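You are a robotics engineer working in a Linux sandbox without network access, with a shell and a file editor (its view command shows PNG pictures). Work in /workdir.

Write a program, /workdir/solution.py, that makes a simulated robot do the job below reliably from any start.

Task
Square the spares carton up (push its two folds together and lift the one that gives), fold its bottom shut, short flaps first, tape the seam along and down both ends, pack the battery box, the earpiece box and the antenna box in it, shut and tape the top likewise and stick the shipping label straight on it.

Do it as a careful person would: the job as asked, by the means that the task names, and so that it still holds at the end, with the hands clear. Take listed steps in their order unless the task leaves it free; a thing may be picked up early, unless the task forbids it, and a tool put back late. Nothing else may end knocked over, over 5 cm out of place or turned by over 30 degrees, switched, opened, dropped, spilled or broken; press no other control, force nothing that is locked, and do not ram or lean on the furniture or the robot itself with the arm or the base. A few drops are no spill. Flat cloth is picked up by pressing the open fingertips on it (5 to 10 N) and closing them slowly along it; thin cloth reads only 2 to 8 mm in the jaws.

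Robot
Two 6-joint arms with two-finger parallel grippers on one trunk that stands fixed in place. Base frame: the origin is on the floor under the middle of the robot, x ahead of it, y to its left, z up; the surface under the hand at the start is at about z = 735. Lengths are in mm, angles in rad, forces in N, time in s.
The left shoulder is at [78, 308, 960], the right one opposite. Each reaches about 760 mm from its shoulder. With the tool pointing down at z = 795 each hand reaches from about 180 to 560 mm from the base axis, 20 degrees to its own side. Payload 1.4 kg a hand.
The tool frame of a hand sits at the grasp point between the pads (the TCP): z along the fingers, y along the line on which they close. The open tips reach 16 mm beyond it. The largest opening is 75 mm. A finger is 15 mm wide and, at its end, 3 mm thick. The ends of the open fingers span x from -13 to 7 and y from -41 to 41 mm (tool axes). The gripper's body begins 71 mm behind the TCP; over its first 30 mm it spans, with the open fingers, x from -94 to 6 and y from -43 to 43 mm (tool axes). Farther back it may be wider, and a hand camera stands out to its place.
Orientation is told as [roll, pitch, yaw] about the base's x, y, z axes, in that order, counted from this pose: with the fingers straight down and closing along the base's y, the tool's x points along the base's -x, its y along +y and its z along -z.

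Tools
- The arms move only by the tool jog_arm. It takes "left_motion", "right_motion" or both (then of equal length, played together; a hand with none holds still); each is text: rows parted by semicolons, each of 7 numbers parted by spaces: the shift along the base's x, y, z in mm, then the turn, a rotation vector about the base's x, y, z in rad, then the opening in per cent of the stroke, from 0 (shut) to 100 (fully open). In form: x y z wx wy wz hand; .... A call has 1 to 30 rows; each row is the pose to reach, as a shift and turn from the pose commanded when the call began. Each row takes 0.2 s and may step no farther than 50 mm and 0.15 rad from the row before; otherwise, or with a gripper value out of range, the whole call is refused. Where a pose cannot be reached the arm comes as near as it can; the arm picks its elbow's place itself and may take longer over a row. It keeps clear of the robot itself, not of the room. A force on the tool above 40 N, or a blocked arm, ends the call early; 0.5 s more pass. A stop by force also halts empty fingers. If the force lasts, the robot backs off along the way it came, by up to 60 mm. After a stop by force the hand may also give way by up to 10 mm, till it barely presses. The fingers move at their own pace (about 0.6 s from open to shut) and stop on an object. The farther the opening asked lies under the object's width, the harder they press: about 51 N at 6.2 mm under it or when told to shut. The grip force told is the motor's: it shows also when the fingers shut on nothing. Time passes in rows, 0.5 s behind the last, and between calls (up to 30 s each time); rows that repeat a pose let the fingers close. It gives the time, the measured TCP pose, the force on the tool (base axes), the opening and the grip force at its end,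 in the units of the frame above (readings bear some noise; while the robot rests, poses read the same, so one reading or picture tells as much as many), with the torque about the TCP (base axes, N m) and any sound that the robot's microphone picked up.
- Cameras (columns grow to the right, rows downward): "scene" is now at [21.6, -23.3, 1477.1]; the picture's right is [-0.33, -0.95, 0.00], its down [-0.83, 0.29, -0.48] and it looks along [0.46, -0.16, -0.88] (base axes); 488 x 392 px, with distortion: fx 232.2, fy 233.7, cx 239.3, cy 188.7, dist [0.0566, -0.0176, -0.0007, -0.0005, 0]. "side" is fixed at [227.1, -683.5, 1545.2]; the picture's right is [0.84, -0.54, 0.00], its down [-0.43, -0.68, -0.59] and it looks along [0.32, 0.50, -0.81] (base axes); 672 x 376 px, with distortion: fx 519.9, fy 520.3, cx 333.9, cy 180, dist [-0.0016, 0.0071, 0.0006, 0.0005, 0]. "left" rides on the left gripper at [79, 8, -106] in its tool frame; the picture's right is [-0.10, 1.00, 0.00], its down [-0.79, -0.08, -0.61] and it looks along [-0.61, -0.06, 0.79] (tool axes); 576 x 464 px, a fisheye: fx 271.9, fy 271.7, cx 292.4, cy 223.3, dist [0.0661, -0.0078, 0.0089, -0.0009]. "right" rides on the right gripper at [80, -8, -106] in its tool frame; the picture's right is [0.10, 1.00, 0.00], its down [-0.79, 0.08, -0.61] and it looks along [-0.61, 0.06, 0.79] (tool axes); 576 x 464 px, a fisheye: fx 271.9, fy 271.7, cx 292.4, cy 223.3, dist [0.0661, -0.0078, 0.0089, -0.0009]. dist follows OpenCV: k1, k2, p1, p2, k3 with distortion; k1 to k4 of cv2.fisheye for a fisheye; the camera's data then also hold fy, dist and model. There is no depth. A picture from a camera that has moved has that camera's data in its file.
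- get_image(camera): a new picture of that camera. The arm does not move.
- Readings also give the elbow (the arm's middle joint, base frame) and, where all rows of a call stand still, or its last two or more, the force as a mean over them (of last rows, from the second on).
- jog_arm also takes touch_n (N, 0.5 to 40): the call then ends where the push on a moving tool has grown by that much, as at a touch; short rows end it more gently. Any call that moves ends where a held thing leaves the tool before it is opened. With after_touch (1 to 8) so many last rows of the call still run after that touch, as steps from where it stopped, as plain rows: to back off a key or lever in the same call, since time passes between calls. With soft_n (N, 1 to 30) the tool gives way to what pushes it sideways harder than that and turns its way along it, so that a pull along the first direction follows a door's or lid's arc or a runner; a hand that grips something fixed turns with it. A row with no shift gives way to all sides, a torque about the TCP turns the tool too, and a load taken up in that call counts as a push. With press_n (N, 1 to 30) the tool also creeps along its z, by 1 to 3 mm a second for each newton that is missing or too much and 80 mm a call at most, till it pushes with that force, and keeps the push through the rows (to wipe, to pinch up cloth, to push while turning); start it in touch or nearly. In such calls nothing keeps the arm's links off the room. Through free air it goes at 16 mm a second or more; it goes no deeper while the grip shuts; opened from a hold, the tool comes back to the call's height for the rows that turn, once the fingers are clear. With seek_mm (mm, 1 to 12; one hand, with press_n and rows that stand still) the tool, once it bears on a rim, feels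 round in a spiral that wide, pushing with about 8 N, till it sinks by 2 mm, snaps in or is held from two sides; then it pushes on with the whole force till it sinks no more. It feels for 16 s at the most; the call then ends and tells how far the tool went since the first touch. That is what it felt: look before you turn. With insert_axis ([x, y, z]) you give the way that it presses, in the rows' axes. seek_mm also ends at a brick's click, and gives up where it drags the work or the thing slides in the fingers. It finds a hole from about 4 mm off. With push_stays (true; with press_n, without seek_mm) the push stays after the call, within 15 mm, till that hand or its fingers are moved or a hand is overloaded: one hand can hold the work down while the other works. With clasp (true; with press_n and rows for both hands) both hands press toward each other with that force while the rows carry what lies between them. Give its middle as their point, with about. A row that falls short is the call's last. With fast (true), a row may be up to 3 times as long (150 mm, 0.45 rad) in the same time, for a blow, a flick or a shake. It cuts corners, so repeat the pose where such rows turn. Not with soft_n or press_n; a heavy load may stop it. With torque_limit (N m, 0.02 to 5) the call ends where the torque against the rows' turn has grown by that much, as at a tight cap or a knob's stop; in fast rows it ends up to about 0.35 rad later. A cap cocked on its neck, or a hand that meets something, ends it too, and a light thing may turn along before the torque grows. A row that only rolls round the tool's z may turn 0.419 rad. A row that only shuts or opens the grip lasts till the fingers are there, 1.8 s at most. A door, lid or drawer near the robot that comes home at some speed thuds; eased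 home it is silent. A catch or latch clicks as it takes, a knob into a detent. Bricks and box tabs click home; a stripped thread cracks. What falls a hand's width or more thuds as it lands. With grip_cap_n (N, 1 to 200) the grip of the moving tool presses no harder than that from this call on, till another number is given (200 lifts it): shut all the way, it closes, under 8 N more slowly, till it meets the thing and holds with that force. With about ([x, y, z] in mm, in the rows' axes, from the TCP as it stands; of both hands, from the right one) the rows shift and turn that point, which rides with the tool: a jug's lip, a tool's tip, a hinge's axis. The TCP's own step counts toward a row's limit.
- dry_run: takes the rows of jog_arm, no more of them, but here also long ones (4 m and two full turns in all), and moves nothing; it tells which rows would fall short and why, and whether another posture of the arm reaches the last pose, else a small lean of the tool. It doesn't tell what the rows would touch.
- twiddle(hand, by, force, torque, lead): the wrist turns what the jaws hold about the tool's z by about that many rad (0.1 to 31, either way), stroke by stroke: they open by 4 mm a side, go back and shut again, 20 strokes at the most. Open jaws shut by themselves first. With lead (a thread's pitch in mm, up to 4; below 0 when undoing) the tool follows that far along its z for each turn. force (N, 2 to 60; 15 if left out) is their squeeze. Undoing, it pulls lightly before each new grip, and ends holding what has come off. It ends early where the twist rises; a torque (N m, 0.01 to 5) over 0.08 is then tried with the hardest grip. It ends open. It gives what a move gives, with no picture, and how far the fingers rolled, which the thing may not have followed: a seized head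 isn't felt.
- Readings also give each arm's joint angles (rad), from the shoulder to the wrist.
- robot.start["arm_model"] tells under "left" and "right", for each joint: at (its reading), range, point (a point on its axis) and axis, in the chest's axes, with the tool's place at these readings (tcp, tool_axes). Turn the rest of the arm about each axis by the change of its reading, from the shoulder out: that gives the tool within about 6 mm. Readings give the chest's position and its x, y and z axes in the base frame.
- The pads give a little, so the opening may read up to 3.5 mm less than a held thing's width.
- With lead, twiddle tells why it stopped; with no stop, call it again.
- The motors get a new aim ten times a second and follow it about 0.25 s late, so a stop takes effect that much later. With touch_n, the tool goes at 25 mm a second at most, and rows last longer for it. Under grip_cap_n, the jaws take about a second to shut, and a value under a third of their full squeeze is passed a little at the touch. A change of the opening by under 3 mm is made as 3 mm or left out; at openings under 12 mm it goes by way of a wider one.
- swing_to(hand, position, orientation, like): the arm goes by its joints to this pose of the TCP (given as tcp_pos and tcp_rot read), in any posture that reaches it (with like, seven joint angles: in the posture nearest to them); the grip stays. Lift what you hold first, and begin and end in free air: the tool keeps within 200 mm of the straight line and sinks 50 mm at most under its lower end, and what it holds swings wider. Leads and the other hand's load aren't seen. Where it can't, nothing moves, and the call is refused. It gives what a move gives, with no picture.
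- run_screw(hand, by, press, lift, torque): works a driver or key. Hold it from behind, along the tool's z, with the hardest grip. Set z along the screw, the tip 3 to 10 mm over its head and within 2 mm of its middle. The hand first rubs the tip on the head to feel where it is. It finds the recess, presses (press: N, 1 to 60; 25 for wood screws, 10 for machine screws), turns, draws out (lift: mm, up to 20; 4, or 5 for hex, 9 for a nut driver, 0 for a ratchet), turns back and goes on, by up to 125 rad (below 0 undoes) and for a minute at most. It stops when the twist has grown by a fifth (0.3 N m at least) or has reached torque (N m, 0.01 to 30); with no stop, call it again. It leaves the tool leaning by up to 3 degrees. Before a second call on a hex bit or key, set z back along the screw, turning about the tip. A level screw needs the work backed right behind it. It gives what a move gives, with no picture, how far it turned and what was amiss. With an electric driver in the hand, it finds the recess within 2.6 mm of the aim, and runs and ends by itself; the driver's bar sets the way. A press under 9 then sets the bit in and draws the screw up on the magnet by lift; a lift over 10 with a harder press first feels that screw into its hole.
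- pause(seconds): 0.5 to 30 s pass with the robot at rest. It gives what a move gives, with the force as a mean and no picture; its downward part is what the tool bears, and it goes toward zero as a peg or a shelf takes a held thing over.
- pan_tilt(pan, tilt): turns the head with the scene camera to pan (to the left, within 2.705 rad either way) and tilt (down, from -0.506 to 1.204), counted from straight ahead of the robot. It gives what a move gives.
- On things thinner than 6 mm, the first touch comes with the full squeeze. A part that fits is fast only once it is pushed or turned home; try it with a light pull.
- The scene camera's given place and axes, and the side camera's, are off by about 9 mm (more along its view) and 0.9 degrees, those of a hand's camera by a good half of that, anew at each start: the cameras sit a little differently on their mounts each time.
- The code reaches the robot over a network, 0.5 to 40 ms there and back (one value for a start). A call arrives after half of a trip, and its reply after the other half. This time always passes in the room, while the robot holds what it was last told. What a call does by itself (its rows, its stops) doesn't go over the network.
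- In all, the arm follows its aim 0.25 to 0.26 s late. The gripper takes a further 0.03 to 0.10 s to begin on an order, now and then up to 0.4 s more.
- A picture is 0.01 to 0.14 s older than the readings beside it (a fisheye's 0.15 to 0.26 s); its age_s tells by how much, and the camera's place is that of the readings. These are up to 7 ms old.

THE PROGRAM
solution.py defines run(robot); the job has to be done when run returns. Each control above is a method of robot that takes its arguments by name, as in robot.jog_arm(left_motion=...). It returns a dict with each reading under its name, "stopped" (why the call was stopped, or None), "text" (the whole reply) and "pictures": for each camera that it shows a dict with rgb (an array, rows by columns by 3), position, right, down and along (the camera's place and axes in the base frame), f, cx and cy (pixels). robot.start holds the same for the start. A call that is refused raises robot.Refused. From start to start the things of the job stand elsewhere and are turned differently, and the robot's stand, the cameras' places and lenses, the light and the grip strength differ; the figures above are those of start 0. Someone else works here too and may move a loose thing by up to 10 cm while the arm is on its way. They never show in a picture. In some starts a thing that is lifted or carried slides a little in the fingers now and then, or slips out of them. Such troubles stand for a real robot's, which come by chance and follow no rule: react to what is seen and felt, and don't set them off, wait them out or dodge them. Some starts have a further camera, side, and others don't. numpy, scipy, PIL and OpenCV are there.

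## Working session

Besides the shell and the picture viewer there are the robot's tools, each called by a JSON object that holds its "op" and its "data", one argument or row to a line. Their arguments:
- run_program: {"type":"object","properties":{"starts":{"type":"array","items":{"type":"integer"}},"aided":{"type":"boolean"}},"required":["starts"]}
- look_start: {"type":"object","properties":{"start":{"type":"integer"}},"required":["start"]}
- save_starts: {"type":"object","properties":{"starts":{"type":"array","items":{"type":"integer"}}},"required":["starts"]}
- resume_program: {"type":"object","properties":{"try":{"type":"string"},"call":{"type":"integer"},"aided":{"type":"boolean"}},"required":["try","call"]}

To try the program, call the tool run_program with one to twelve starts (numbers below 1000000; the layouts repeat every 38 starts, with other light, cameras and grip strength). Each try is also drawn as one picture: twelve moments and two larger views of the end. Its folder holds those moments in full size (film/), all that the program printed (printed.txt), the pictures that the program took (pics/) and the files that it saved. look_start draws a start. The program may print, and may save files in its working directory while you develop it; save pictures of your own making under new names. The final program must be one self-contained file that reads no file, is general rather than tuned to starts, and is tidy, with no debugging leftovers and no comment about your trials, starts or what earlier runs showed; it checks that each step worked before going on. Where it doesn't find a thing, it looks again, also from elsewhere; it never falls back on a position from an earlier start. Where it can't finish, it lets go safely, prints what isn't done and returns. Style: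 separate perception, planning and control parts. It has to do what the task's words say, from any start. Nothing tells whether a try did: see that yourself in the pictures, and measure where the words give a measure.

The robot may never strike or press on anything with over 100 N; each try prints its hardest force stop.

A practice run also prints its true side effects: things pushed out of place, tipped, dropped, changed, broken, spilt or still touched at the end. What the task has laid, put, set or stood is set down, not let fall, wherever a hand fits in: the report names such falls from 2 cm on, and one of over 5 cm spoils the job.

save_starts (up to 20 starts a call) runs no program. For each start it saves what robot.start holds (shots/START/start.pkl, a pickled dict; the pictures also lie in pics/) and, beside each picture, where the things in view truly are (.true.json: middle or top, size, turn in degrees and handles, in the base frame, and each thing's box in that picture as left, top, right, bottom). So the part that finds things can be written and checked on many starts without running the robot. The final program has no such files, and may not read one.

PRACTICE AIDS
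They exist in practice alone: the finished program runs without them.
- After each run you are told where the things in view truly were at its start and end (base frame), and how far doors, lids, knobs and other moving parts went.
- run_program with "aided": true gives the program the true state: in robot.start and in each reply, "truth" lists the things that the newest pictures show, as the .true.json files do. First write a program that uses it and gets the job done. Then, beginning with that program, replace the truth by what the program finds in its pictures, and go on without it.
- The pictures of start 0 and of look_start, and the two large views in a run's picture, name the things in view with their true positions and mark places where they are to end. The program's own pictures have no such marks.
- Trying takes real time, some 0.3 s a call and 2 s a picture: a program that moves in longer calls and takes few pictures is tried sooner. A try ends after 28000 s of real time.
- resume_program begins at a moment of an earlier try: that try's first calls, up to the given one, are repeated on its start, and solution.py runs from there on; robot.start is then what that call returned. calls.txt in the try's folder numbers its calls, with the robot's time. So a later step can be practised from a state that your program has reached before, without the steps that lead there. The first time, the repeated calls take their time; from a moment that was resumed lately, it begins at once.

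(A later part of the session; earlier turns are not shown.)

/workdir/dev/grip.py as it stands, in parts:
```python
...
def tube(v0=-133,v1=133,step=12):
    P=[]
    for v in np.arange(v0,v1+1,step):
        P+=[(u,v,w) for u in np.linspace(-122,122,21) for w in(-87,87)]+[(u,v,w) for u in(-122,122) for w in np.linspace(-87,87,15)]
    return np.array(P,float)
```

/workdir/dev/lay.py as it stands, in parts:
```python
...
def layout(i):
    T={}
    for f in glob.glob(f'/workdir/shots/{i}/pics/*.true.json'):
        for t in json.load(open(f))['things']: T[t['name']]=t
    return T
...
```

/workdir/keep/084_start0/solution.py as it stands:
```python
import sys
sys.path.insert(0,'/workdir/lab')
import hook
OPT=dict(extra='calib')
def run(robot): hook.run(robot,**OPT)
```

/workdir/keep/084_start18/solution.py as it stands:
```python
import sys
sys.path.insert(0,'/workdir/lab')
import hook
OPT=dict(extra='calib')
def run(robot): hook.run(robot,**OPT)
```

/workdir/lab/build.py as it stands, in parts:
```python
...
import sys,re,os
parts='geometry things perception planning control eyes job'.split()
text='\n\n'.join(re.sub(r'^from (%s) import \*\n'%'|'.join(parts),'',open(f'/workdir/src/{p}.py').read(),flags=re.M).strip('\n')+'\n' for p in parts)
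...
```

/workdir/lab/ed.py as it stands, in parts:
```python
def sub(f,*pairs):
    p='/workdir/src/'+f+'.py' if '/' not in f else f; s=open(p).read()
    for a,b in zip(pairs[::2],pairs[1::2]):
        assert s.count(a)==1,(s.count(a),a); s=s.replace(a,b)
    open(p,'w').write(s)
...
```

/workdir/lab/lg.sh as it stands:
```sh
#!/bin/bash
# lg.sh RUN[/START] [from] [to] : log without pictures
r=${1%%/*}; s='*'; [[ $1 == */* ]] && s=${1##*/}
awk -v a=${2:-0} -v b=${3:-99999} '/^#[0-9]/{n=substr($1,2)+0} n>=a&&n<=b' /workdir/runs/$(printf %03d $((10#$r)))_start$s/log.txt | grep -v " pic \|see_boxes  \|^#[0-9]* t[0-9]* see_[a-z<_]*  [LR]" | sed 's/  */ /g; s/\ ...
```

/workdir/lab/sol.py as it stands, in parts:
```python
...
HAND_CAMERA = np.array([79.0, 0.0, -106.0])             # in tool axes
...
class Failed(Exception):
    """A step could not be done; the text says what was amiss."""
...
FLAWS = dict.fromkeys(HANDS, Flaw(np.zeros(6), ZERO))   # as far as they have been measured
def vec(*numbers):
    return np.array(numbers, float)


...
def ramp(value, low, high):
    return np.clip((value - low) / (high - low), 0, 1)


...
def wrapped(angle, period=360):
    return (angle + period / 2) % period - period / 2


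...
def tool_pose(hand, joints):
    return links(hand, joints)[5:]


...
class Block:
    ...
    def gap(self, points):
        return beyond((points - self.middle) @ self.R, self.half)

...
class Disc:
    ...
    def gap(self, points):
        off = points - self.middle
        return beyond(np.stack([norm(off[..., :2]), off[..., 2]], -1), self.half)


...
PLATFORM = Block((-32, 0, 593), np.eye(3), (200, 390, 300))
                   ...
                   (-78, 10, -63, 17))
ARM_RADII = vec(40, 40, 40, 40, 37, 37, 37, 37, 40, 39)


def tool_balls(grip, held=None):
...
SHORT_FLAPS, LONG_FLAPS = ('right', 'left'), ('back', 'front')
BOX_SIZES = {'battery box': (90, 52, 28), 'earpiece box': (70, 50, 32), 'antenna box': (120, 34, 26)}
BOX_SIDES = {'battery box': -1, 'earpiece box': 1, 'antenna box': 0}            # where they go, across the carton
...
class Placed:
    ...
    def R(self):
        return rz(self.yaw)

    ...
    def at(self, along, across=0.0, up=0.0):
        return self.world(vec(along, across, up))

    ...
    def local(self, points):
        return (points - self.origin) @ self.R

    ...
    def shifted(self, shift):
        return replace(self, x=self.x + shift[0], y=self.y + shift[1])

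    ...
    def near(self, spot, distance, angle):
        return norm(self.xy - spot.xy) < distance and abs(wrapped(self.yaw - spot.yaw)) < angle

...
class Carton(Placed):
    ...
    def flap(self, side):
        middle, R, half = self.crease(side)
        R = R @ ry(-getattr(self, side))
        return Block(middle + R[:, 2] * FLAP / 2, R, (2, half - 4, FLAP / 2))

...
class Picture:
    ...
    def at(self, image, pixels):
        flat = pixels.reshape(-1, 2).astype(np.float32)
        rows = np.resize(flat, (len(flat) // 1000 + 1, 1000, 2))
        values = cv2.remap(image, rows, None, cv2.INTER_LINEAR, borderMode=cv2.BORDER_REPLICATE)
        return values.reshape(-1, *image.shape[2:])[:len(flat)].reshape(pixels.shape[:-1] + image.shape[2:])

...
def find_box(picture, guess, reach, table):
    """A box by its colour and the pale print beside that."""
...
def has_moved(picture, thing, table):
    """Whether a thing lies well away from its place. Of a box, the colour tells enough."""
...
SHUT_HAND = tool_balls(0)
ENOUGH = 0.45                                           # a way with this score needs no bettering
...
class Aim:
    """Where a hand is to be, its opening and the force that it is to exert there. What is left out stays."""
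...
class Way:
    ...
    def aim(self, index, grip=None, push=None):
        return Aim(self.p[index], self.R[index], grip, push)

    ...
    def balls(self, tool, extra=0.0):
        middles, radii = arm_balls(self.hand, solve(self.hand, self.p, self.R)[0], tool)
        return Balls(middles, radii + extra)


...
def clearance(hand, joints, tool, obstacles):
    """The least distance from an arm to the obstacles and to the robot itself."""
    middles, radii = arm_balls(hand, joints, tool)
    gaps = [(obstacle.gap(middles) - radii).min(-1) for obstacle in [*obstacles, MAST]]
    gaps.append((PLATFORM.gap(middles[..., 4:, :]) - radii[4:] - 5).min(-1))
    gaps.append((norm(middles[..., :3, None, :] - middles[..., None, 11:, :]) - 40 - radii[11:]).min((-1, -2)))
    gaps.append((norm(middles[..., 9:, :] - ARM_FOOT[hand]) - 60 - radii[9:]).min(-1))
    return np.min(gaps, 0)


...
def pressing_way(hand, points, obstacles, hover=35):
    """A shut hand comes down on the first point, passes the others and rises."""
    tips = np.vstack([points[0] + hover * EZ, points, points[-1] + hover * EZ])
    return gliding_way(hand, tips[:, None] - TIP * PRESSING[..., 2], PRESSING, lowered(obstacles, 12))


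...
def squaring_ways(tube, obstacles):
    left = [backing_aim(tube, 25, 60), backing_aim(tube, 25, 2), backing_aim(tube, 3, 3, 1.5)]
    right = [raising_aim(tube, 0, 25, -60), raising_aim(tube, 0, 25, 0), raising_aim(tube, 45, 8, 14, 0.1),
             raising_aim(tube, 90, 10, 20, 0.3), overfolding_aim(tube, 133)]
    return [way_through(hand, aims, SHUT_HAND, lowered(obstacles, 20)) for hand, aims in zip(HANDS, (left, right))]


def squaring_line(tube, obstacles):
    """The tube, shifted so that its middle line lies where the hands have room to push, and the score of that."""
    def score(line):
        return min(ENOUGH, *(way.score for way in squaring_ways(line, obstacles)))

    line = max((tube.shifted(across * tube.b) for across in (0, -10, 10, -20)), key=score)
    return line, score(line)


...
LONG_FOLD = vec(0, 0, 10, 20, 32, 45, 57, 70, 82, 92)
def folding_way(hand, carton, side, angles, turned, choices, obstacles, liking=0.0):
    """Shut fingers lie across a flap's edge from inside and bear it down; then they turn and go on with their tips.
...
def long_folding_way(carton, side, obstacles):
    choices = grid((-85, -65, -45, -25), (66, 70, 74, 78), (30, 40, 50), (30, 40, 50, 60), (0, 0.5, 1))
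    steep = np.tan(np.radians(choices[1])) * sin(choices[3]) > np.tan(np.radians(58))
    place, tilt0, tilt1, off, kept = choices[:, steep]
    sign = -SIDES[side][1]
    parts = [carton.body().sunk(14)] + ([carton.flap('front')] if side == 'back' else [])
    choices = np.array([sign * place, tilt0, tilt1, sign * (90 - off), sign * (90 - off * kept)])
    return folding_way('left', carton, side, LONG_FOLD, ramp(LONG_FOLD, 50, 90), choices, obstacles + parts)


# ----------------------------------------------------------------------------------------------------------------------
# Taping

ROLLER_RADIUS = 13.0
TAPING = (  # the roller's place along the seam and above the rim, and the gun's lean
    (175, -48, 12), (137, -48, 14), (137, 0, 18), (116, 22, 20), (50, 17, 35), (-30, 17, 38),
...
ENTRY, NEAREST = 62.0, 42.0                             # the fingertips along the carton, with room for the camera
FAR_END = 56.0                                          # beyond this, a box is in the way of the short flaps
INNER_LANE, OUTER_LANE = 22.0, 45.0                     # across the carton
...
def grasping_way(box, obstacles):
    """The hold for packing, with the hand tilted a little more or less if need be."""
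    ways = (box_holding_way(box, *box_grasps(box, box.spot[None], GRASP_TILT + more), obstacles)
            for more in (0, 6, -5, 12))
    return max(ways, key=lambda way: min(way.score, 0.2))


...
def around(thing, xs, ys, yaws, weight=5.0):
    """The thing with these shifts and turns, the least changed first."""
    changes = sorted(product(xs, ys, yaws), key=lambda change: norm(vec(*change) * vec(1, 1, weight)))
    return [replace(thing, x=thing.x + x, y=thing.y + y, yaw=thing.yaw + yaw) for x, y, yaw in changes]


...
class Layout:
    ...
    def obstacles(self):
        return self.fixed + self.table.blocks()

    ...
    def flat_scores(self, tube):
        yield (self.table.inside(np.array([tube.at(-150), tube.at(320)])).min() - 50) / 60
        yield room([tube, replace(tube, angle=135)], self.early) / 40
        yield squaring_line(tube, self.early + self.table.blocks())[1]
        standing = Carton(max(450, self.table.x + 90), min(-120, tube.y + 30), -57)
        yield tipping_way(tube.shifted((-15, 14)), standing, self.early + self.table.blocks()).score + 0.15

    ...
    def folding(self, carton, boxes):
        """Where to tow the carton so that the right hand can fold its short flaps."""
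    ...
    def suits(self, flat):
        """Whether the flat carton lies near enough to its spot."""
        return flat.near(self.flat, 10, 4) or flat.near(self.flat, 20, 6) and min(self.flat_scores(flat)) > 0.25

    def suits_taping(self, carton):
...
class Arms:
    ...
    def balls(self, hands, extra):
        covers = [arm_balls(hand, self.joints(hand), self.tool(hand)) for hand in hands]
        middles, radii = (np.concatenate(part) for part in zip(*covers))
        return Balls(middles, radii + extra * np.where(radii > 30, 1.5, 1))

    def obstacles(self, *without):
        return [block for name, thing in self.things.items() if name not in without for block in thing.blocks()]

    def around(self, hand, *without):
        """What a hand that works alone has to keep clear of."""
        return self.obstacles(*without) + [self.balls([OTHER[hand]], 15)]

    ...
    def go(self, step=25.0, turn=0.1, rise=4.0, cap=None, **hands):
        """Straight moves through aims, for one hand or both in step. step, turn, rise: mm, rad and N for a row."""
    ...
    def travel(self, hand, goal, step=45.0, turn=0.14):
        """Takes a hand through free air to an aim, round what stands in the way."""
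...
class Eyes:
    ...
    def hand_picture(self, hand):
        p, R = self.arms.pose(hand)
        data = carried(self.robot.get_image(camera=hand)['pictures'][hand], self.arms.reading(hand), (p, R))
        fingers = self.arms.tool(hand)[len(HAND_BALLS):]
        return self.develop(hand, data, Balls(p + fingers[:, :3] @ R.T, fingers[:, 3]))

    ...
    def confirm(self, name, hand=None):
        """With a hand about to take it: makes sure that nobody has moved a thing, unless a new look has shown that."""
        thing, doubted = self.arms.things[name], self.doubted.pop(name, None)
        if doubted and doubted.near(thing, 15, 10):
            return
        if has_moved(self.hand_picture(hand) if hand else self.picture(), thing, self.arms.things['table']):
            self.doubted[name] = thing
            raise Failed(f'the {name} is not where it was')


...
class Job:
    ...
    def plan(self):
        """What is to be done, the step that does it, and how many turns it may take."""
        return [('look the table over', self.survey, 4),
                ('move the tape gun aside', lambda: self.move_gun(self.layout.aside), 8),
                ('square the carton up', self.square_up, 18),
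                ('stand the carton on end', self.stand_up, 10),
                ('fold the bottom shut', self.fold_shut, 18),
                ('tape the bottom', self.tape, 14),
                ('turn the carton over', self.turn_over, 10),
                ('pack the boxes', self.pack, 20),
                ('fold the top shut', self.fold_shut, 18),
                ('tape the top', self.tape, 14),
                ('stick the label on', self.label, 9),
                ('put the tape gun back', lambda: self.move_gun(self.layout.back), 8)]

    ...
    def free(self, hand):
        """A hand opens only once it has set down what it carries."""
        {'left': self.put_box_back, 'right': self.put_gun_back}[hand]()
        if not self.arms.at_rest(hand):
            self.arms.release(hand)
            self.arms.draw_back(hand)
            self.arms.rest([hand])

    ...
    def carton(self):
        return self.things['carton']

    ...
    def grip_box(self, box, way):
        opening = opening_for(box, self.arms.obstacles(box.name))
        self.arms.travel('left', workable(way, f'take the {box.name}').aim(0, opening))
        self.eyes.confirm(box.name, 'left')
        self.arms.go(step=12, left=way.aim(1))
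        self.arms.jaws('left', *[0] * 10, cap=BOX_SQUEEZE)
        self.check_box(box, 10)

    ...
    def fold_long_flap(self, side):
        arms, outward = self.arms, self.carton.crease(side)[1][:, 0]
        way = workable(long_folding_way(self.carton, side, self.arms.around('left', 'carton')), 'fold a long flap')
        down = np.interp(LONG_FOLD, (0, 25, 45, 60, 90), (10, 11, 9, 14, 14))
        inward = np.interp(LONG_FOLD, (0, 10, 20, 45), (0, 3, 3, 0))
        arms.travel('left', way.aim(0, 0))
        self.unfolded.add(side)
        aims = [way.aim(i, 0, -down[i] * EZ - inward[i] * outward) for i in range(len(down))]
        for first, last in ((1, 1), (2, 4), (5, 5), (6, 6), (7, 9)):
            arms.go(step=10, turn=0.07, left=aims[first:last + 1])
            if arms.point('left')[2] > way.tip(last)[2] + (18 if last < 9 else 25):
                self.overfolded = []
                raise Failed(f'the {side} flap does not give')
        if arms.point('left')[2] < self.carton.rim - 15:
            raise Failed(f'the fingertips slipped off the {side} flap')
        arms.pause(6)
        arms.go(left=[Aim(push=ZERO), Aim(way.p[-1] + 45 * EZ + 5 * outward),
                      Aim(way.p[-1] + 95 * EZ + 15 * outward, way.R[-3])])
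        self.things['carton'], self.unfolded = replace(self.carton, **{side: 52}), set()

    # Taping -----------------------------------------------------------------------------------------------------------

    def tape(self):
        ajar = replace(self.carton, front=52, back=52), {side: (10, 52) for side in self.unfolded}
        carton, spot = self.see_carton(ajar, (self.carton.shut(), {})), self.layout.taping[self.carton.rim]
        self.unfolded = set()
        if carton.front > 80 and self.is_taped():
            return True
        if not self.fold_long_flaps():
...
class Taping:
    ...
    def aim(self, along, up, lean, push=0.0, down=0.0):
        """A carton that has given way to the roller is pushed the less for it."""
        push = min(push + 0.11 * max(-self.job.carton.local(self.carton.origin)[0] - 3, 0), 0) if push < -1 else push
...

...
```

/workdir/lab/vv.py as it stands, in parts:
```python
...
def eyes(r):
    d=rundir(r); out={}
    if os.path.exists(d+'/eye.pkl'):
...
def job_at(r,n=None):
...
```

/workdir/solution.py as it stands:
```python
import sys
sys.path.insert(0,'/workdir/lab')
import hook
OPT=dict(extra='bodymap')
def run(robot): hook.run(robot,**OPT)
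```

```bash
cd /workdir; export OMP_NUM_THREADS=1 PYTHONPATH=$PYTHONPATH:lab:tmp; cat lab/ed.py; cat lab/laytest.py; cat > tmp/e.py <<'E'
from ed import *
sub('planning','''    def score(line):
        return min(ENOUGH, *(way.score for way in squaring_ways(line, obstacles)))

    line = max((tube.shifted(across * tube.b) for across in (0, -10, 10, -20)), key=score)
    return line, score(line)
''','''    def rated(across):
        line = tube.shifted(across * tube.b)
        return line, min(ENOUGH, (33 - abs(across)) / 20, *(way.score for way in squaring_ways(line, obstacles)))

    return max(map(rated, (0, -10, 10, -20, -30)), key=lambda pair: pair[1])
''','''        return flat.near(self.flat, 10, 4) or flat.near(self.flat, 20, 6) and min(self.flat_scores(flat)) > 0.25
''','''        least = min(ENOUGH, *self.flat_scores(self.flat)) - (0.45 if flat.near(self.flat, 10, 4) else 0.2)
        return flat.near(self.flat, 20, 6) and min(self.flat_scores(flat)) > max(least, -0.12)
''','''    gaps.append((PLATFORM.gap(middles[..., 4:, :]) - radii[4:] - 5).min(-1))
''','''    reaches = radii + 5 + 8 * (np.arange(len(radii)) == CAMERA_BALL)
    gaps.append((PLATFORM.gap(middles[..., 4:, :] - FLAWS[hand].shift) - reaches[4:]).min(-1))
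''','''    return folding_way('left', carton, side, LONG_FOLD, ramp(LONG_FOLD, 50, 90), choices, obstacles + parts)
''','''    return folding_way('left', carton, side, LONG_FOLD, ramp(LONG_FOLD, 50, 90), choices, obstacles + parts)


def flap_holding_way(carton, folding, obstacles):
    """The right fingertips come down on the right short flap, clear of the left hand's way with the back flap."""
    flaps = [carton.flap('front')] + [replace(carton, back=angle).flap('back') for angle in (0, 45, 70)]
    return pressing_way('right', carton.at(75, -30, -8)[None], obstacles + flaps + [folding.balls(SHUT_HAND, 10)], 60)
''')
sub('geometry','''ARM_RADII = vec(40, 40, 40, 40, 37, 37, 37, 37, 40, 39)
''','''ARM_RADII = vec(40, 40, 40, 40, 37, 37, 37, 37, 40, 39)
CAMERA_BALL = len(ARM_RADII) + 4                        # its number among the balls of an arm
''')
sub('planning','''FAR_END = 56.0 ''','''FAR_END = 52.0 ''')
sub('eyes','''        """With a hand about to take it: makes sure that nobody has moved a thing, unless a new look has shown that."""
        thing, doubted = self.arms.things[name], self.doubted.pop(name, None)
        if doubted and doubted.near(thing, 15, 10):
            return
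        if has_moved(self.hand_picture(hand) if hand else self.picture(), thing, self.arms.things['table']):
            self.doubted[name] = thing
            raise Failed(f'the {name} is not where it was')
''','''        """A picture that makes sure that nobody has moved a thing. A doubt that a new look has settled is dropped."""
        thing, doubted = self.arms.things[name], self.doubted.pop(name, None)
        picture = self.hand_picture(hand) if hand else self.picture()
        if not (doubted and doubted.near(thing, 15, 10)) and has_moved(picture, thing, self.arms.things['table']):
            self.doubted[name] = thing
            raise Failed(f'the {name} is not where it was')
        return picture
''')
sub('job','''        self.eyes.confirm(box.name, 'left')
        self.arms.go(step=12, left=way.aim(1))
''','''        seen = find_box(self.eyes.confirm(box.name, 'left'), box, 25, self.table) or box
        aside = np.clip(box.local(seen.origin)[1], -20, 20) * (abs(wrapped(seen.yaw - box.yaw, 180)) < 8)
        self.arms.go(step=12, left=[Aim(p + aside * box.b) for p in way.p[:2]])
''','''        arms.travel('left', way.aim(0, 0))
        self.unfolded.add(side)
        aims = [''','''        if self.tries and side == 'back':
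            self.hold_short_flap(way)
        arms.travel('left', way.aim(0, 0))
        self.unfolded.add(side)
        aims = [''','''                self.overfolded = []
                raise Failed(f'the {side} flap does not give')
''','''                self.overfolded, self.tries = [] if self.tries else self.overfolded, self.tries + 1
                raise Failed(f'the {side} flap does not give')
''','''        self.things['carton'], self.unfolded = replace(self.carton, **{side: 52}), set()
''','''        self.things['carton'], self.unfolded = replace(self.carton, **{side: 52}), set()
        self.free('right')

    def hold_short_flap(self, folding):
        """The right hand keeps a short flap that has sprung back from jamming the long one."""
        way = flap_holding_way(self.carton, folding, self.arms.around('right', 'carton'))
        if way.score > 0:
            self.arms.travel('right', way.aim(0, 0))
            self.arms.go(step=10, right=way.aim(1))
''',"self.fold_shut, 18),\n                ('tape the bottom'","self.fold_shut, 24),\n                ('tape the bottom'","self.fold_shut, 18),\n                ('tape the top'","self.fold_shut, 24),\n                ('tape the top'")
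E
python3 tmp/e.py; python3 lab/build.py; cat > tmp/a6.py <<'E'
from vv import *
for r,n in (('106/4',443),('106/1',200),('106/18',225),('106/34',255)):
    j=job_at(r,n); c=j.things['carton']; c=replace(c,back=0,front=0)
    w=long_folding_way(c,'back',j.arms.obstacles('carton')); h=flap_holding_way(c,w,j.arms.obstacles('carton'))
    print(c,w.score,h.score,(h.R[1].T@c.R).round(2)*100)
j=job_at('106/37',300); box=j.things['battery box']; w=grasping_way(box,j.arms.obstacles(box.name)); print(w.score,w.R[1][:,2]*100)
j=job_at('106/27'); t=j.things['carton']; print(j.layout.suits(t),squaring_line(t,j.arms.obstacles('carton')))
E
python3 tmp/a6.py
```

```text
def sub(f,*pairs):
    p='/workdir/src/'+f+'.py' if '/' not in f else f; s=open(p).read()
    for a,b in zip(pairs[::2],pairs[1::2]):
        assert s.count(a)==1,(s.count(a),a); s=s.replace(a,b)
    open(p,'w').write(s)
def cut(f,a,b,new):
    p='/workdir/src/'+f+'.py' if '/' not in f else f; s=open(p).read()
    assert s.count(a)==1,(s.count(a),a); i=s.index(a); j=s.index(b,i+1) if b else len(s); open(p,'w').write(s[:i]+new+s[j:])
import sys,time; sys.path.insert(0,'/workdir/lab')
from lays import *
L=get(); ch=S.choose; got=[]
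def choose(c,f):
    b=ch(c,f); v=list(f(b)); got.append('%s%d:%.2f'%(f.__name__[:4],np.argmin(v),min(v)) if min(v)<0.35 else ''); return b
S.choose=choose
for i in [int(a) for a in sys.argv[1:]] or range(38):
  l=L[i]; t=time.time(); got.clear(); Y=S.Layout(l['table'],l['leaflet'].blocks()+l['feeder'].blocks(),l['gun'],l['flat'])
  print(i,'%.0fs'%(time.time()-t),'%d %d'%(l['table'].x,l['table'].y),'2spots' if Y.aside!=Y.ready else '',*filter(None,got),flush=True)
3009 lines; 0 long
unused globals: []
Carton(x=490, y=np.float64(-145.0), yaw=-41, rim=836.0, skew=-3.3111044146116604, left=91.21459120542482, right=94.48735019079912, front=0, back=0) 0.7207750032484 0.3875381309118289 [[-29. -91. -30.]
 [-92.  35. -17.]
 [ 26.  22. -94.]]
Carton(x=484.9716936948908, y=-158.98210127555723, yaw=-41.55645091652781, rim=920.0, skew=-2.7431041146646034, left=90.27212723021641, right=91.67502204921492, front=0, back=0) 0.704340758790742 0.364626234305255 [[  5. -95. -30.]
 [-99.  -0. -17.]
 [ 16.  30. -94.]]
Carton(x=486.97925562199316, y=-182.00001622698335, yaw=-41.064437019774275, rim=920.0, skew=-3.2661129370695923, left=88.54304926443211, right=96.42631034572763, front=0, back=0) 0.6951214636137194 0.38137605445344464 [[  4. -95. -30.]
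 [-99.   1. -17.]
 [ 17.  30. -94.]]
Carton(x=485.26233219103517, y=-183.85849841546096, yaw=-40.510908819943154, rim=920.0, skew=-3.8079771329137797, left=89.79311286789903, right=89.51139824574368, front=0, back=0) 0.7043407587907344 0.3856370141472101 [[  3. -95. -30.]
 [-99.   2. -17.]
 [ 17.  30. -94.]]
0.31514637300167014 [ 48.2  25.3 -83.9]
True (Tube(x=np.float64(381.75659183352064), y=np.float64(-232.24373737302835), yaw=-101.97116418998857, angle=1.5307454507509899), np.float64(-0.003871053212616005))
```

```bash
cd /workdir; export OMP_NUM_THREADS=1 PYTHONPATH=$PYTHONPATH:lab:tmp; cat > tmp/e.py <<'E'
from ed import *
sub('planning','''    reaches = radii + 5 + 8 * (np.arange(len(radii)) == CAMERA_BALL)
    gaps.append((PLATFORM.gap(middles[..., 4:, :] - FLAWS[hand].shift) - reaches[4:]).min(-1))
''','''    gaps.append((PLATFORM.gap(middles[..., 4:, :]) - radii[4:] - 5).min(-1))
    p, R = tool_pose(hand, joints - FLAWS[hand].angles)  # the robot guards its body by what its motors tell
    gaps.append(PLATFORM.gap(p - FLAWS[hand].shift + R @ HAND_CAMERA) - 33)
''')
sub('geometry','''CAMERA_BALL = len(ARM_RADII) + 4                        # its number among the balls of an arm
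''','')
E
python3 tmp/e.py; python3 lab/build.py; python3 tmp/a6.py | tail -2; (python3 lab/laytest.py 18 3 33 31 27 > /tmp/l1.txt &  python3 lab/laytest.py 2 0 24 13 4 > /tmp/l2.txt; wait); cat /tmp/l1.txt /tmp/l2.txt; python3 lab/build.py dev "resume=('106_start4',443)" upto=8
```

```text
3009 lines; 0 long
unused globals: []
-0.008456475848570713 [ 41.6  21.8 -88.3]
True (Tube(x=np.float64(381.75659183352064), y=np.float64(-232.24373737302835), yaw=-101.97116418998857, angle=1.5307454507509899), np.float64(-0.003871053212616005))
18 4s 353 168 2spots
3 8s 403 219  pack3:0.32
33 3s 300 170 
31 6s 400 270  pack3:0.32
27 4s 203 217  flat2:0.28
2 3s 300 218 2spots
0 3s 301 219 
24 3s 250 220 
13 3s 300 220 2spots
4 4s 250 370  flat3:0.32
3009 lines; 0 long
unused globals: []
```

{"op": "resume_program", "data": {
  "try": "106_start4",
  "call": 443,
  "aided": true
}}

```text
start 4: the program ran to its end; ended at 939 s after 45 calls; force stops 0; side effects: none; picture: runs/108_start4/film.png
truly, at the start (base frame, mm): spares carton middle [378.0, -79.0, 737.0], turned -73.0 degrees; battery box middle [313.0, 308.0, 749.0], turned -88.0 degrees; spares carton inside top [336.0, -92.0, 823.0], turned -73.0 degrees; earpiece box middle [397.0, 179.0, 751.0], turned 120.0 degrees; antenna box middle [423.0, 290.0, 748.0], turned -28.0 degrees; shipping label middle [558.0, 172.0, 810.0], turned -64.0 degrees; spares carton left bottom flap middle [282.0, -72.0, 744.0], turned to 0.0 degrees (shut 90.0, open 0.0); spares carton left wall middle [368.0, -45.0, 744.0], turned to 2.0 degrees (shut 90.0, open 0.0); spares carton front bottom flap middle [289.0, -107.0, 737.0], turned to 0.0 degrees (shut 90.0, open 0.0); spares carton left top flap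 middle [454.0, -19.0, 744.0], turned to 0.0 degrees (shut 90.0, open 0.0); spares carton front top flap middle [468.0, -51.0, 737.0], turned to 0.0 degrees (shut 90.0, open 0.0); spares carton back bottom flap middle [339.0, -269.0, 747.0], turned to 0.0 degrees (shut 90.0, open 0.0); spares carton back wall middle [428.0, -241.0, 747.0], turned to 178.0 degrees (shut 90.0, open 0.0); spares carton right bottom flap middle [353.0, -301.0, 740.0], turned to -0.0 degrees (shut 90.0, open 0.0); spares carton right wall middle [439.0, -275.0, 740.0], turned to 2.0 degrees (shut 90.0, open 0.0); spares carton back top flap middle [518.0, -214.0, 747.0], turned to 0.0 degrees (shut 90.0, open 0.0)
truly, at the end (base frame, mm): spares carton middle [541.0, -97.0, 787.0], turned -43.0 degrees; battery box middle [456.0, -217.0, 755.0], turned 137.0 degrees; spares carton inside top [482.0, -161.0, 743.0], turned -43.0 degrees; earpiece box middle [534.0, -129.0, 757.0], turned 137.0 degrees; antenna box middle [482.0, -161.0, 755.0], turned -42.0 degrees; shipping label middle [558.0, 172.0, 810.0], turned -64.0 degrees; red tape gun middle [432.0, -537.0, 765.0], turned 42.0 degrees; label feeder middle [581.0, 184.0, 772.0], turned -64.0 degrees; spares carton back top flap middle [444.0, -197.0, 864.0], turned to 53.2 degrees (shut 90.0, open 0.0); spares carton back wall middle [421.0, -222.0, 787.0], turned to 89.0 degrees (shut 90.0, open 0.0)
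truly, parts that move: spares carton left bottom flap turns from 90 (shut) to 0 (open) degrees: 0 at the start, -0.8 to 149.6 on the way, 89.7 at the end; spares carton left wall turns from 90 (shut) to 0 (open) degrees: 2 at the start, 2 to 135 on the way, 91 at the end; spares carton front bottom flap turns from 90 (shut) to 0 (open) degrees: 0 at the start, -0.2 to 90.3 on the way, 90 at the end; spares carton left top flap turns from 90 (shut) to 0 (open) degrees: 0 at the start, 0 to 148.8 on the way, 90.3 at the end; spares carton front top flap turns from 90 (shut) to 0 (open) degrees: 0 at the start, -3.3 to 90.6 on the way, 52 at the end; spares carton back bottom flap turns from 90 (shut) to 0 (open) degrees: 0 at the start, -10.6 to 90.3 on the way, 90 at the end; spares carton back wall turns from 90 (shut) to 0 (open) degrees: 178 at the start, 45 to 178 on the way, 89 at the end; spares carton right bottom flap turns from 90 (shut) to 0 (open) degrees: -0 at the start, -0 to 147.5 on the way, 89.7 at the end
#449 Trouble: the back flap does not give.
```

```bash
cd /workdir; W=150 lab/lg.sh 108/4 | cut -c1-150 | head -50
```

```text
== 8 fold the top shut @443 t0 cpu1 real0
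 SEE carton 480 -148 -42.9 U sk-3.4 LRFB 91 95 2 0 | true 480 -151 -43.0 U sk0.0 LRFB ? 83 0 ?
#446 t848 fold_long_flap L[493 -38 959] F[-2 3 0] | 480 -151 -43.0 U sk2.1 LRFB 90 83 0 0
#447 t849 fold_long_flap L[490 -33 934] F[-2 2 12] | 480 -151 -43.0 U sk2.1 LRFB 90 83 0 -2
#448 t851 fold_long_flap L[473 -51 932] F[0 8 13] | 480 -153 -43.0 U sk1.3 LRFB 90 83 0 10
#449 t852 fold_long_flap L[468 -55 931] F[-2 9 14] | 480 -154 -43.0 U sk1.0 LRFB 90 84 0 14
!! Trouble: the back flap does not give.
#450 t853 let_go L[472 -49 938] F[-2 6 2] | 476 -160 -41.0 U sk1.0 LRFB 90 83 0 5
#451 t854 free L[426 -60 952] F[1 -1 0] | 468 -164 -37.0 U sk1.0 LRFB 90 83 0 2
#452 t856 free L[411 -61 1012] F[1 -1 -2] 
#453 t859 free L[329 378 1010] F[3 -1 2] | 468 -164 -37.0 U sk0.0 LRFB ? 83 0 ?
== 8 fold the top shut @453 t859 cpu2 real15
 SEE carton 469 -162 -36.7 U sk-3.0 LRFB 91 95 2 1 | true 468 -164 -37.0 U sk0.0 LRFB ? 83 0 ?
#455 t864 pinch L[459 -64 964] F[-1 0 2] w45.3 | 468 -164 -37.0 U sk1.0 LRFB 90 83 0 2
#456 t865 pinch L[459 -65 920] F[0 0 2] w45.3 
#457 t867 pinch L[458 -64 919] F[-1 1 0] w2.5 | 468 -166 -37.0 U sk1.0 LRFB 90 83 0 2
#458 t869 tow L[481 -52 920] F[3 -6 -1] w2.5 | 477 -158 -42.0 U sk1.0 LRFB 90 83 0 0
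#459 t871 unpinch L[486 -48 921] F[0 1 1] w44.6 | 477 -158 -43.0 U sk1.0 LRFB 90 83 0 -1
#460 t872 unpinch L[459 -25 958] F[2 -1 -3] w44.6 
== 8 fold the top shut @460 t872 cpu4 real30
 SEE carton 478 -155 -42.2 U sk-2.7 LRFB 91 95 2 0 | true 477 -158 -43.0 U sk0.0 LRFB ? 83 0 ?
#463 t881 hold_short_flap R[512 -226 902] F[1 0 1] | 477 -158 -43.0 U sk1.0 LRFB 90 83 0 -1
#464 t882 hold_short_flap R[512 -225 845] F[-4 0 2] | 477 -158 -43.0 U sk1.0 LRFB 90 98 0 -1
#465 t885 fold_long_flap L[487 -43 958] F[0 -1 1] 
#466 t887 fold_long_flap L[486 -37 934] F[-3 3 10] | 477 -158 -43.0 U sk1.0 LRFB 90 98 0 -3
#467 t888 fold_long_flap L[454 -72 926] F[-4 4 12] | 477 -158 -43.0 U sk1.0 LRFB 90 98 0 26
#468 t889 fold_long_flap L[435 -93 900] F[-4 1 7] | 477 -158 -43.0 U sk1.0 LRFB 90 98 0 54
#469 t890 fold_long_flap L[425 -83 859] F[-1 3 8] | 477 -157 -43.0 U sk1.0 LRFB 90 98 0 90
#470 t892 fold_long_flap L[429 -98 859] F[-3 3 14] | 477 -157 -43.0 U sk1.0 LRFB 94 98 0 91
#471 t899 fold_long_flap pause 
#472 t901 fold_long_flap L[447 -97 961] F[5 -6 0] | 477 -158 -43.0 U sk1.0 LRFB 90 98 0 53
#473 t903 free R[496 -226 888] F[2 1 -1] | 477 -158 -43.0 U sk1.0 LRFB 90 88 0 53
#474 t904 free R[490 -227 962] F[-1 -1 -1] 
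#475 t906 free R[309 -544 998] F[2 -2 2] 
== 8 fold the top shut @475 t906 cpu7 real67
 SEE carton 478 -155 -42.2 U sk-2.8 LRFB 91 95 2 53 | true 477 -158 -43.0 U sk0.0 LRFB ? 88 0 ?
#478 t915 fold_long_flap L[340 -182 965] F[-1 0 2] | 477 -158 -43.0 U sk1.0 LRFB 90 88 0 53
#479 t916 fold_long_flap L[334 -179 937] F[1 1 13] | 477 -158 -43.0 U sk1.0 LRFB 90 88 -3 53
#480 t918 fold_long_flap L[368 -142 925] F[-2 2 11] | 477 -158 -43.0 U sk1.0 LRFB 90 88 30 53
#481 t919 fold_long_flap L[383 -127 905] F[-2 3 7] | 477 -158 -43.0 U sk1.0 LRFB 90 88 52 53
#482 t920 fold_long_flap L[367 -115 864] F[0 -1 7] | 477 -157 -43.0 U sk1.0 LRFB 90 90 90 53
#483 t924 fold_long_flap L[379 -121 860] F[-5 5 14] | 477 -157 -43.0 U sk1.0 LRFB 90 90 90 52
#484 t930 fold_long_flap pause 
#485 t933 fold_long_flap L[382 -141 964] F[1 -2 0] | 481 -160 -43.0 U sk1.0 LRFB 90 88 53 52
== 8 fold the top shut @485 t933 cpu9 real96
 SEE carton 482 -157 -42.6 U sk-2.8 LRFB 91 95 55 53 | true 481 -160 -43.0 U sk0.0 LRFB ? 88 53 ?
== END @487 t936 cpu9 real100
```

```bash
cd /workdir; python3 lab/build.py dev
```

```text
3009 lines; 0 long
unused globals: []
```

{"op": "run_program", "data": {
  "starts": [9,10,11,17,23,27,18,37,41,71,38,62],
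  "aided": true
}}

```text
start 9: the program ran to its end; ended at 1197 s after 628 calls; force stops 0; side effects: none; picture: runs/109_start9/film.png
truly, at the start (base frame, mm): spares carton middle [425.0, -102.0, 737.0], turned -66.0 degrees; battery box middle [307.0, 153.0, 749.0], turned -84.0 degrees; spares carton inside top [385.0, -121.0, 823.0], turned -66.0 degrees; earpiece box middle [514.0, 145.0, 751.0], turned 52.0 degrees; antenna box middle [501.0, 250.0, 748.0], turned 180.0 degrees; shipping label middle [639.0, 116.0, 810.0], turned -74.0 degrees; spares carton front bottom flap middle [340.0, -141.0, 737.0], turned to 0.0 degrees (shut 90.0, open 0.0); spares carton left bottom flap middle [329.0, -108.0, 744.0], turned to 0.0 degrees (shut 90.0, open 0.0); spares carton left wall middle [411.0, -70.0, 744.0], turned to 2.0 degrees (shut 90.0, open 0.0); spares carton back bottom flap middle [410.0, -296.0, 747.0], turned to 0.0 degrees (shut 90.0, open 0.0); spares carton back wall middle [495.0, -257.0, 747.0], turned to 178.0 degrees (shut 90.0, open 0.0); spares carton left top flap middle [493.0, -33.0, 744.0], turned to 0.0 degrees (shut 90.0, open 0.0); spares carton front top flap middle [511.0, -64.0, 737.0], turned to 0.0 degrees (shut 90.0, open 0.0); spares carton back top flap middle [581.0, -218.0, 747.0], turned to 0.0 degrees (shut 90.0, open 0.0); red tape gun middle [494.0, -480.0, 764.0], turned 19.0 degrees
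truly, at the end (base frame, mm): spares carton middle [544.0, -89.0, 787.0], turned -43.0 degrees; battery box middle [447.0, -198.0, 755.0], turned -43.0 degrees; spares carton inside top [485.0, -152.0, 743.0], turned -43.0 degrees; earpiece box middle [532.0, -114.0, 757.0], turned 137.0 degrees; antenna box middle [478.0, -152.0, 755.0], turned 138.0 degrees; shipping label middle [522.0, -116.0, 840.0], turned -136.0 degrees; red tape gun middle [494.0, -475.0, 764.0], turned 20.0 degrees; spares carton back wall middle [421.0, -211.0, 787.0], turned to 88.0 degrees (shut 90.0, open 0.0); spares carton back top flap middle [450.0, -180.0, 838.0], turned to 90.2 degrees (shut 90.0, open 0.0); spares carton right top flap middle [541.0, -203.0, 833.0], turned to 91.6 degrees (shut 90.0, open 0.0)
truly, parts that move: spares carton front bottom flap turns from 90 (shut) to 0 (open) degrees: 0 at the start, -0.4 to 90.3 on the way, 90 at the end; spares carton left bottom flap turns from 90 (shut) to 0 (open) degrees: 0 at the start, 0 to 150.8 on the way, 89.7 at the end; spares carton left wall turns from 90 (shut) to 0 (open) degrees: 2 at the start, 2 to 135 on the way, 92 at the end; spares carton back bottom flap turns from 90 (shut) to 0 (open) degrees: 0 at the start, -11 to 90.3 on the way, 90 at the end; spares carton back wall turns from 90 (shut) to 0 (open) degrees: 178 at the start, 45 to 178 on the way, 88 at the end; spares carton left top flap turns from 90 (shut) to 0 (open) degrees: 0 at the start, 0 to 148.1 on the way, 90.3 at the end; spares carton front top flap turns from 90 (shut) to 0 (open) degrees: 0 at the start, -2.2 to 90.3 on the way, 90.3 at the end; spares carton back top flap turns from 90 (shut) to 0 (open) degrees: 0 at the start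, -2.3 to 90.3 on the way, 90.2 at the end
#394 Trouble: the battery box is not between the fingers.

start 10: the program ran to its end; ended at 1060 s after 550 calls; force stops 0; side effects: none; picture: runs/109_start10/film.png
truly, at the start (base frame, mm): spares carton middle [500.0, -145.0, 737.0], turned -90.0 degrees; battery box middle [395.0, 60.0, 749.0], turned 0.0 degrees; spares carton inside top [455.0, -145.0, 823.0], turned -90.0 degrees; earpiece box middle [520.0, 89.0, 751.0], turned 39.0 degrees; antenna box middle [380.0, 157.0, 748.0], turned -27.0 degrees; shipping label middle [650.0, 100.0, 810.0], turned -90.0 degrees; spares carton front bottom flap middle [406.0, -145.0, 737.0], turned to 0.0 degrees (shut 90.0, open 0.0); spares carton left bottom flap middle [410.0, -110.0, 744.0], turned to 0.0 degrees (shut 90.0, open 0.0); spares carton back bottom flap middle [406.0, -315.0, 747.0], turned to 0.0 degrees (shut 90.0, open 0.0); spares carton left wall middle [500.0, -110.0, 744.0], turned to 2.0 degrees (shut 90.0, open 0.0); spares carton right bottom flap middle [410.0, -350.0, 740.0], turned to -0.0 degrees (shut 90.0, open 0.0); spares carton back wall middle [500.0, -315.0, 747.0], turned to 178.0 degrees (shut 90.0, open 0.0); spares carton right wall middle [500.0, -350.0, 740.0], turned to 2.0 degrees (shut 90.0, open 0.0); spares carton left top flap middle [590.0, -110.0, 744.0], turned to 0.0 degrees (shut 90.0, open 0.0); spares carton front top flap middle [594.0, -145.0, 737.0], turned to 0.0 degrees (shut 90.0, open 0.0); spares carton back top flap middle [594.0, -315.0, 747.0], turned to 0.0 degrees (shut 90.0, open 0.0)
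truly, at the end (base frame, mm): spares carton middle [549.0, -110.0, 787.0], turned -42.0 degrees; battery box middle [458.0, -218.0, 755.0], turned -47.0 degrees; spares carton inside top [491.0, -174.0, 743.0], turned -42.0 degrees; earpiece box middle [542.0, -140.0, 757.0], turned -42.0 degrees; antenna box middle [488.0, -170.0, 755.0], turned -42.0 degrees; shipping label middle [519.0, -136.0, 840.0], turned -132.0 degrees; red tape gun middle [515.0, -566.0, 764.0], turned 9.0 degrees; spares carton back wall middle [428.0, -235.0, 787.0], turned to 88.0 degrees (shut 90.0, open 0.0); spares carton back top flap middle [457.0, -203.0, 838.0], turned to 90.2 degrees (shut 90.0, open 0.0); spares carton right top flap middle [548.0, -224.0, 834.0], turned to 90.8 degrees (shut 90.0, open 0.0)
truly, parts that move: spares carton front bottom flap turns from 90 (shut) to 0 (open) degrees: 0 at the start, -0.3 to 90.3 on the way, 90 at the end; spares carton left bottom flap turns from 90 (shut) to 0 (open) degrees: 0 at the start, -0.4 to 147.2 on the way, 89.7 at the end; spares carton back bottom flap turns from 90 (shut) to 0 (open) degrees: 0 at the start, -9.9 to 90.3 on the way, 90 at the end; spares carton left wall turns from 90 (shut) to 0 (open) degrees: 2 at the start, 2 to 135 on the way, 92 at the end; spares carton right bottom flap turns from 90 (shut) to 0 (open) degrees: -0 at the start, -0 to 144.3 on the way, 89.7 at the end; spares carton back wall turns from 90 (shut) to 0 (open) degrees: 178 at the start, 45 to 178 on the way, 88 at the end; spares carton right wall turns from 90 (shut) to 0 (open) degrees: 2 at the start, 2 to 135 on the way, 92 at the end; spares carton left top flap turns from 90 (shut) to 0 (open) degrees: 0 at the start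, 0 to 146.5 on the way, 90 at the end

start 11: the program ran to its end; ended at 1132 s after 584 calls; force stops 0; side effects: none; picture: runs/109_start11/film.png
truly, at the start (base frame, mm): spares carton middle [474.0, -201.0, 737.0], turned -92.0 degrees; battery box middle [440.0, -18.0, 749.0], turned 174.0 degrees; spares carton inside top [430.0, -199.0, 823.0], turned -92.0 degrees; earpiece box middle [542.0, 96.0, 751.0], turned 19.0 degrees; antenna box middle [455.0, 97.0, 748.0], turned -101.0 degrees; shipping label middle [636.0, 9.0, 810.0], turned -88.0 degrees; spares carton left bottom flap middle [386.0, -162.0, 744.0], turned to 0.0 degrees (shut 90.0, open 0.0); spares carton front bottom flap middle [380.0, -197.0, 737.0], turned to 0.0 degrees (shut 90.0, open 0.0); spares carton left wall middle [476.0, -166.0, 744.0], turned to 2.0 degrees (shut 90.0, open 0.0); spares carton back bottom flap middle [373.0, -367.0, 747.0], turned to 0.0 degrees (shut 90.0, open 0.0); spares carton back wall middle [467.0, -371.0, 747.0], turned to 178.0 degrees (shut 90.0, open 0.0); spares carton left top flap middle [565.0, -170.0, 744.0], turned to 0.0 degrees (shut 90.0, open 0.0); spares carton front top flap middle [568.0, -205.0, 737.0], turned to 0.0 degrees (shut 90.0, open 0.0); spares carton back top flap middle [561.0, -375.0, 747.0], turned to 0.0 degrees (shut 90.0, open 0.0); label feeder middle [662.0, 10.0, 772.0], turned -88.0 degrees
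truly, at the end (base frame, mm): spares carton middle [532.0, -120.0, 787.0], turned -43.0 degrees; battery box middle [444.0, -237.0, 755.0], turned 137.0 degrees; spares carton inside top [473.0, -183.0, 743.0], turned -43.0 degrees; earpiece box middle [529.0, -154.0, 757.0], turned -43.0 degrees; antenna box middle [468.0, -187.0, 755.0], turned -40.0 degrees; shipping label middle [509.0, -153.0, 840.0], turned -133.0 degrees; spares carton back wall middle [418.0, -251.0, 787.0], turned to 92.3 degrees (shut 90.0, open 0.0); red tape gun middle [575.0, -567.0, 764.0], turned 12.0 degrees; spares carton back top flap middle [448.0, -220.0, 838.0], turned to 90.2 degrees (shut 90.0, open 0.0); spares carton right top flap middle [532.0, -240.0, 834.0], turned to 90.0 degrees (shut 90.0, open 0.0); spares carton right wall middle [564.0, -269.0, 787.0], turned to 87.7 degrees (shut 90.0, open 0.0); spares carton back bottom flap middle [448.0, -220.0, 737.0], turned to 90.0 degrees (shut 90.0, open 0.0)
truly, parts that move: spares carton left bottom flap turns from 90 (shut) to 0 (open) degrees: 0 at the start, 0 to 147.7 on the way, 89.7 at the end; spares carton front bottom flap turns from 90 (shut) to 0 (open) degrees: 0 at the start, -0.1 to 90.3 on the way, 90 at the end; spares carton left wall turns from 90 (shut) to 0 (open) degrees: 2 at the start, 2 to 135 on the way, 87.7 at the end; spares carton back bottom flap turns from 90 (shut) to 0 (open) degrees: 0 at the start, -11 to 90.3 on the way, 90 at the end; spares carton back wall turns from 90 (shut) to 0 (open) degrees: 178 at the start, 45 to 178 on the way, 92.3 at the end; spares carton left top flap turns from 90 (shut) to 0 (open) degrees: 0 at the start, 0 to 148.5 on the way, 90.4 at the end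; spares carton front top flap turns from 90 (shut) to 0 (open) degrees: 0 at the start, -2.1 to 90.3 on the way, 90.3 at the end; spares carton back top flap turns from 90 (shut) to 0 (open) degrees: 0 at the start, -2.1 to 90.3 on the way, 90.2 at the end
#225 Trouble: the tape gun's handle is not between the fingers.

start 17: the program ran to its end; ended at 663 s after 361 calls; force stops 0; side effects: ship carton back bottom is still touched; ship carton front bottom is still touched; ship gun is still touched; picture: runs/109_start17/film.png
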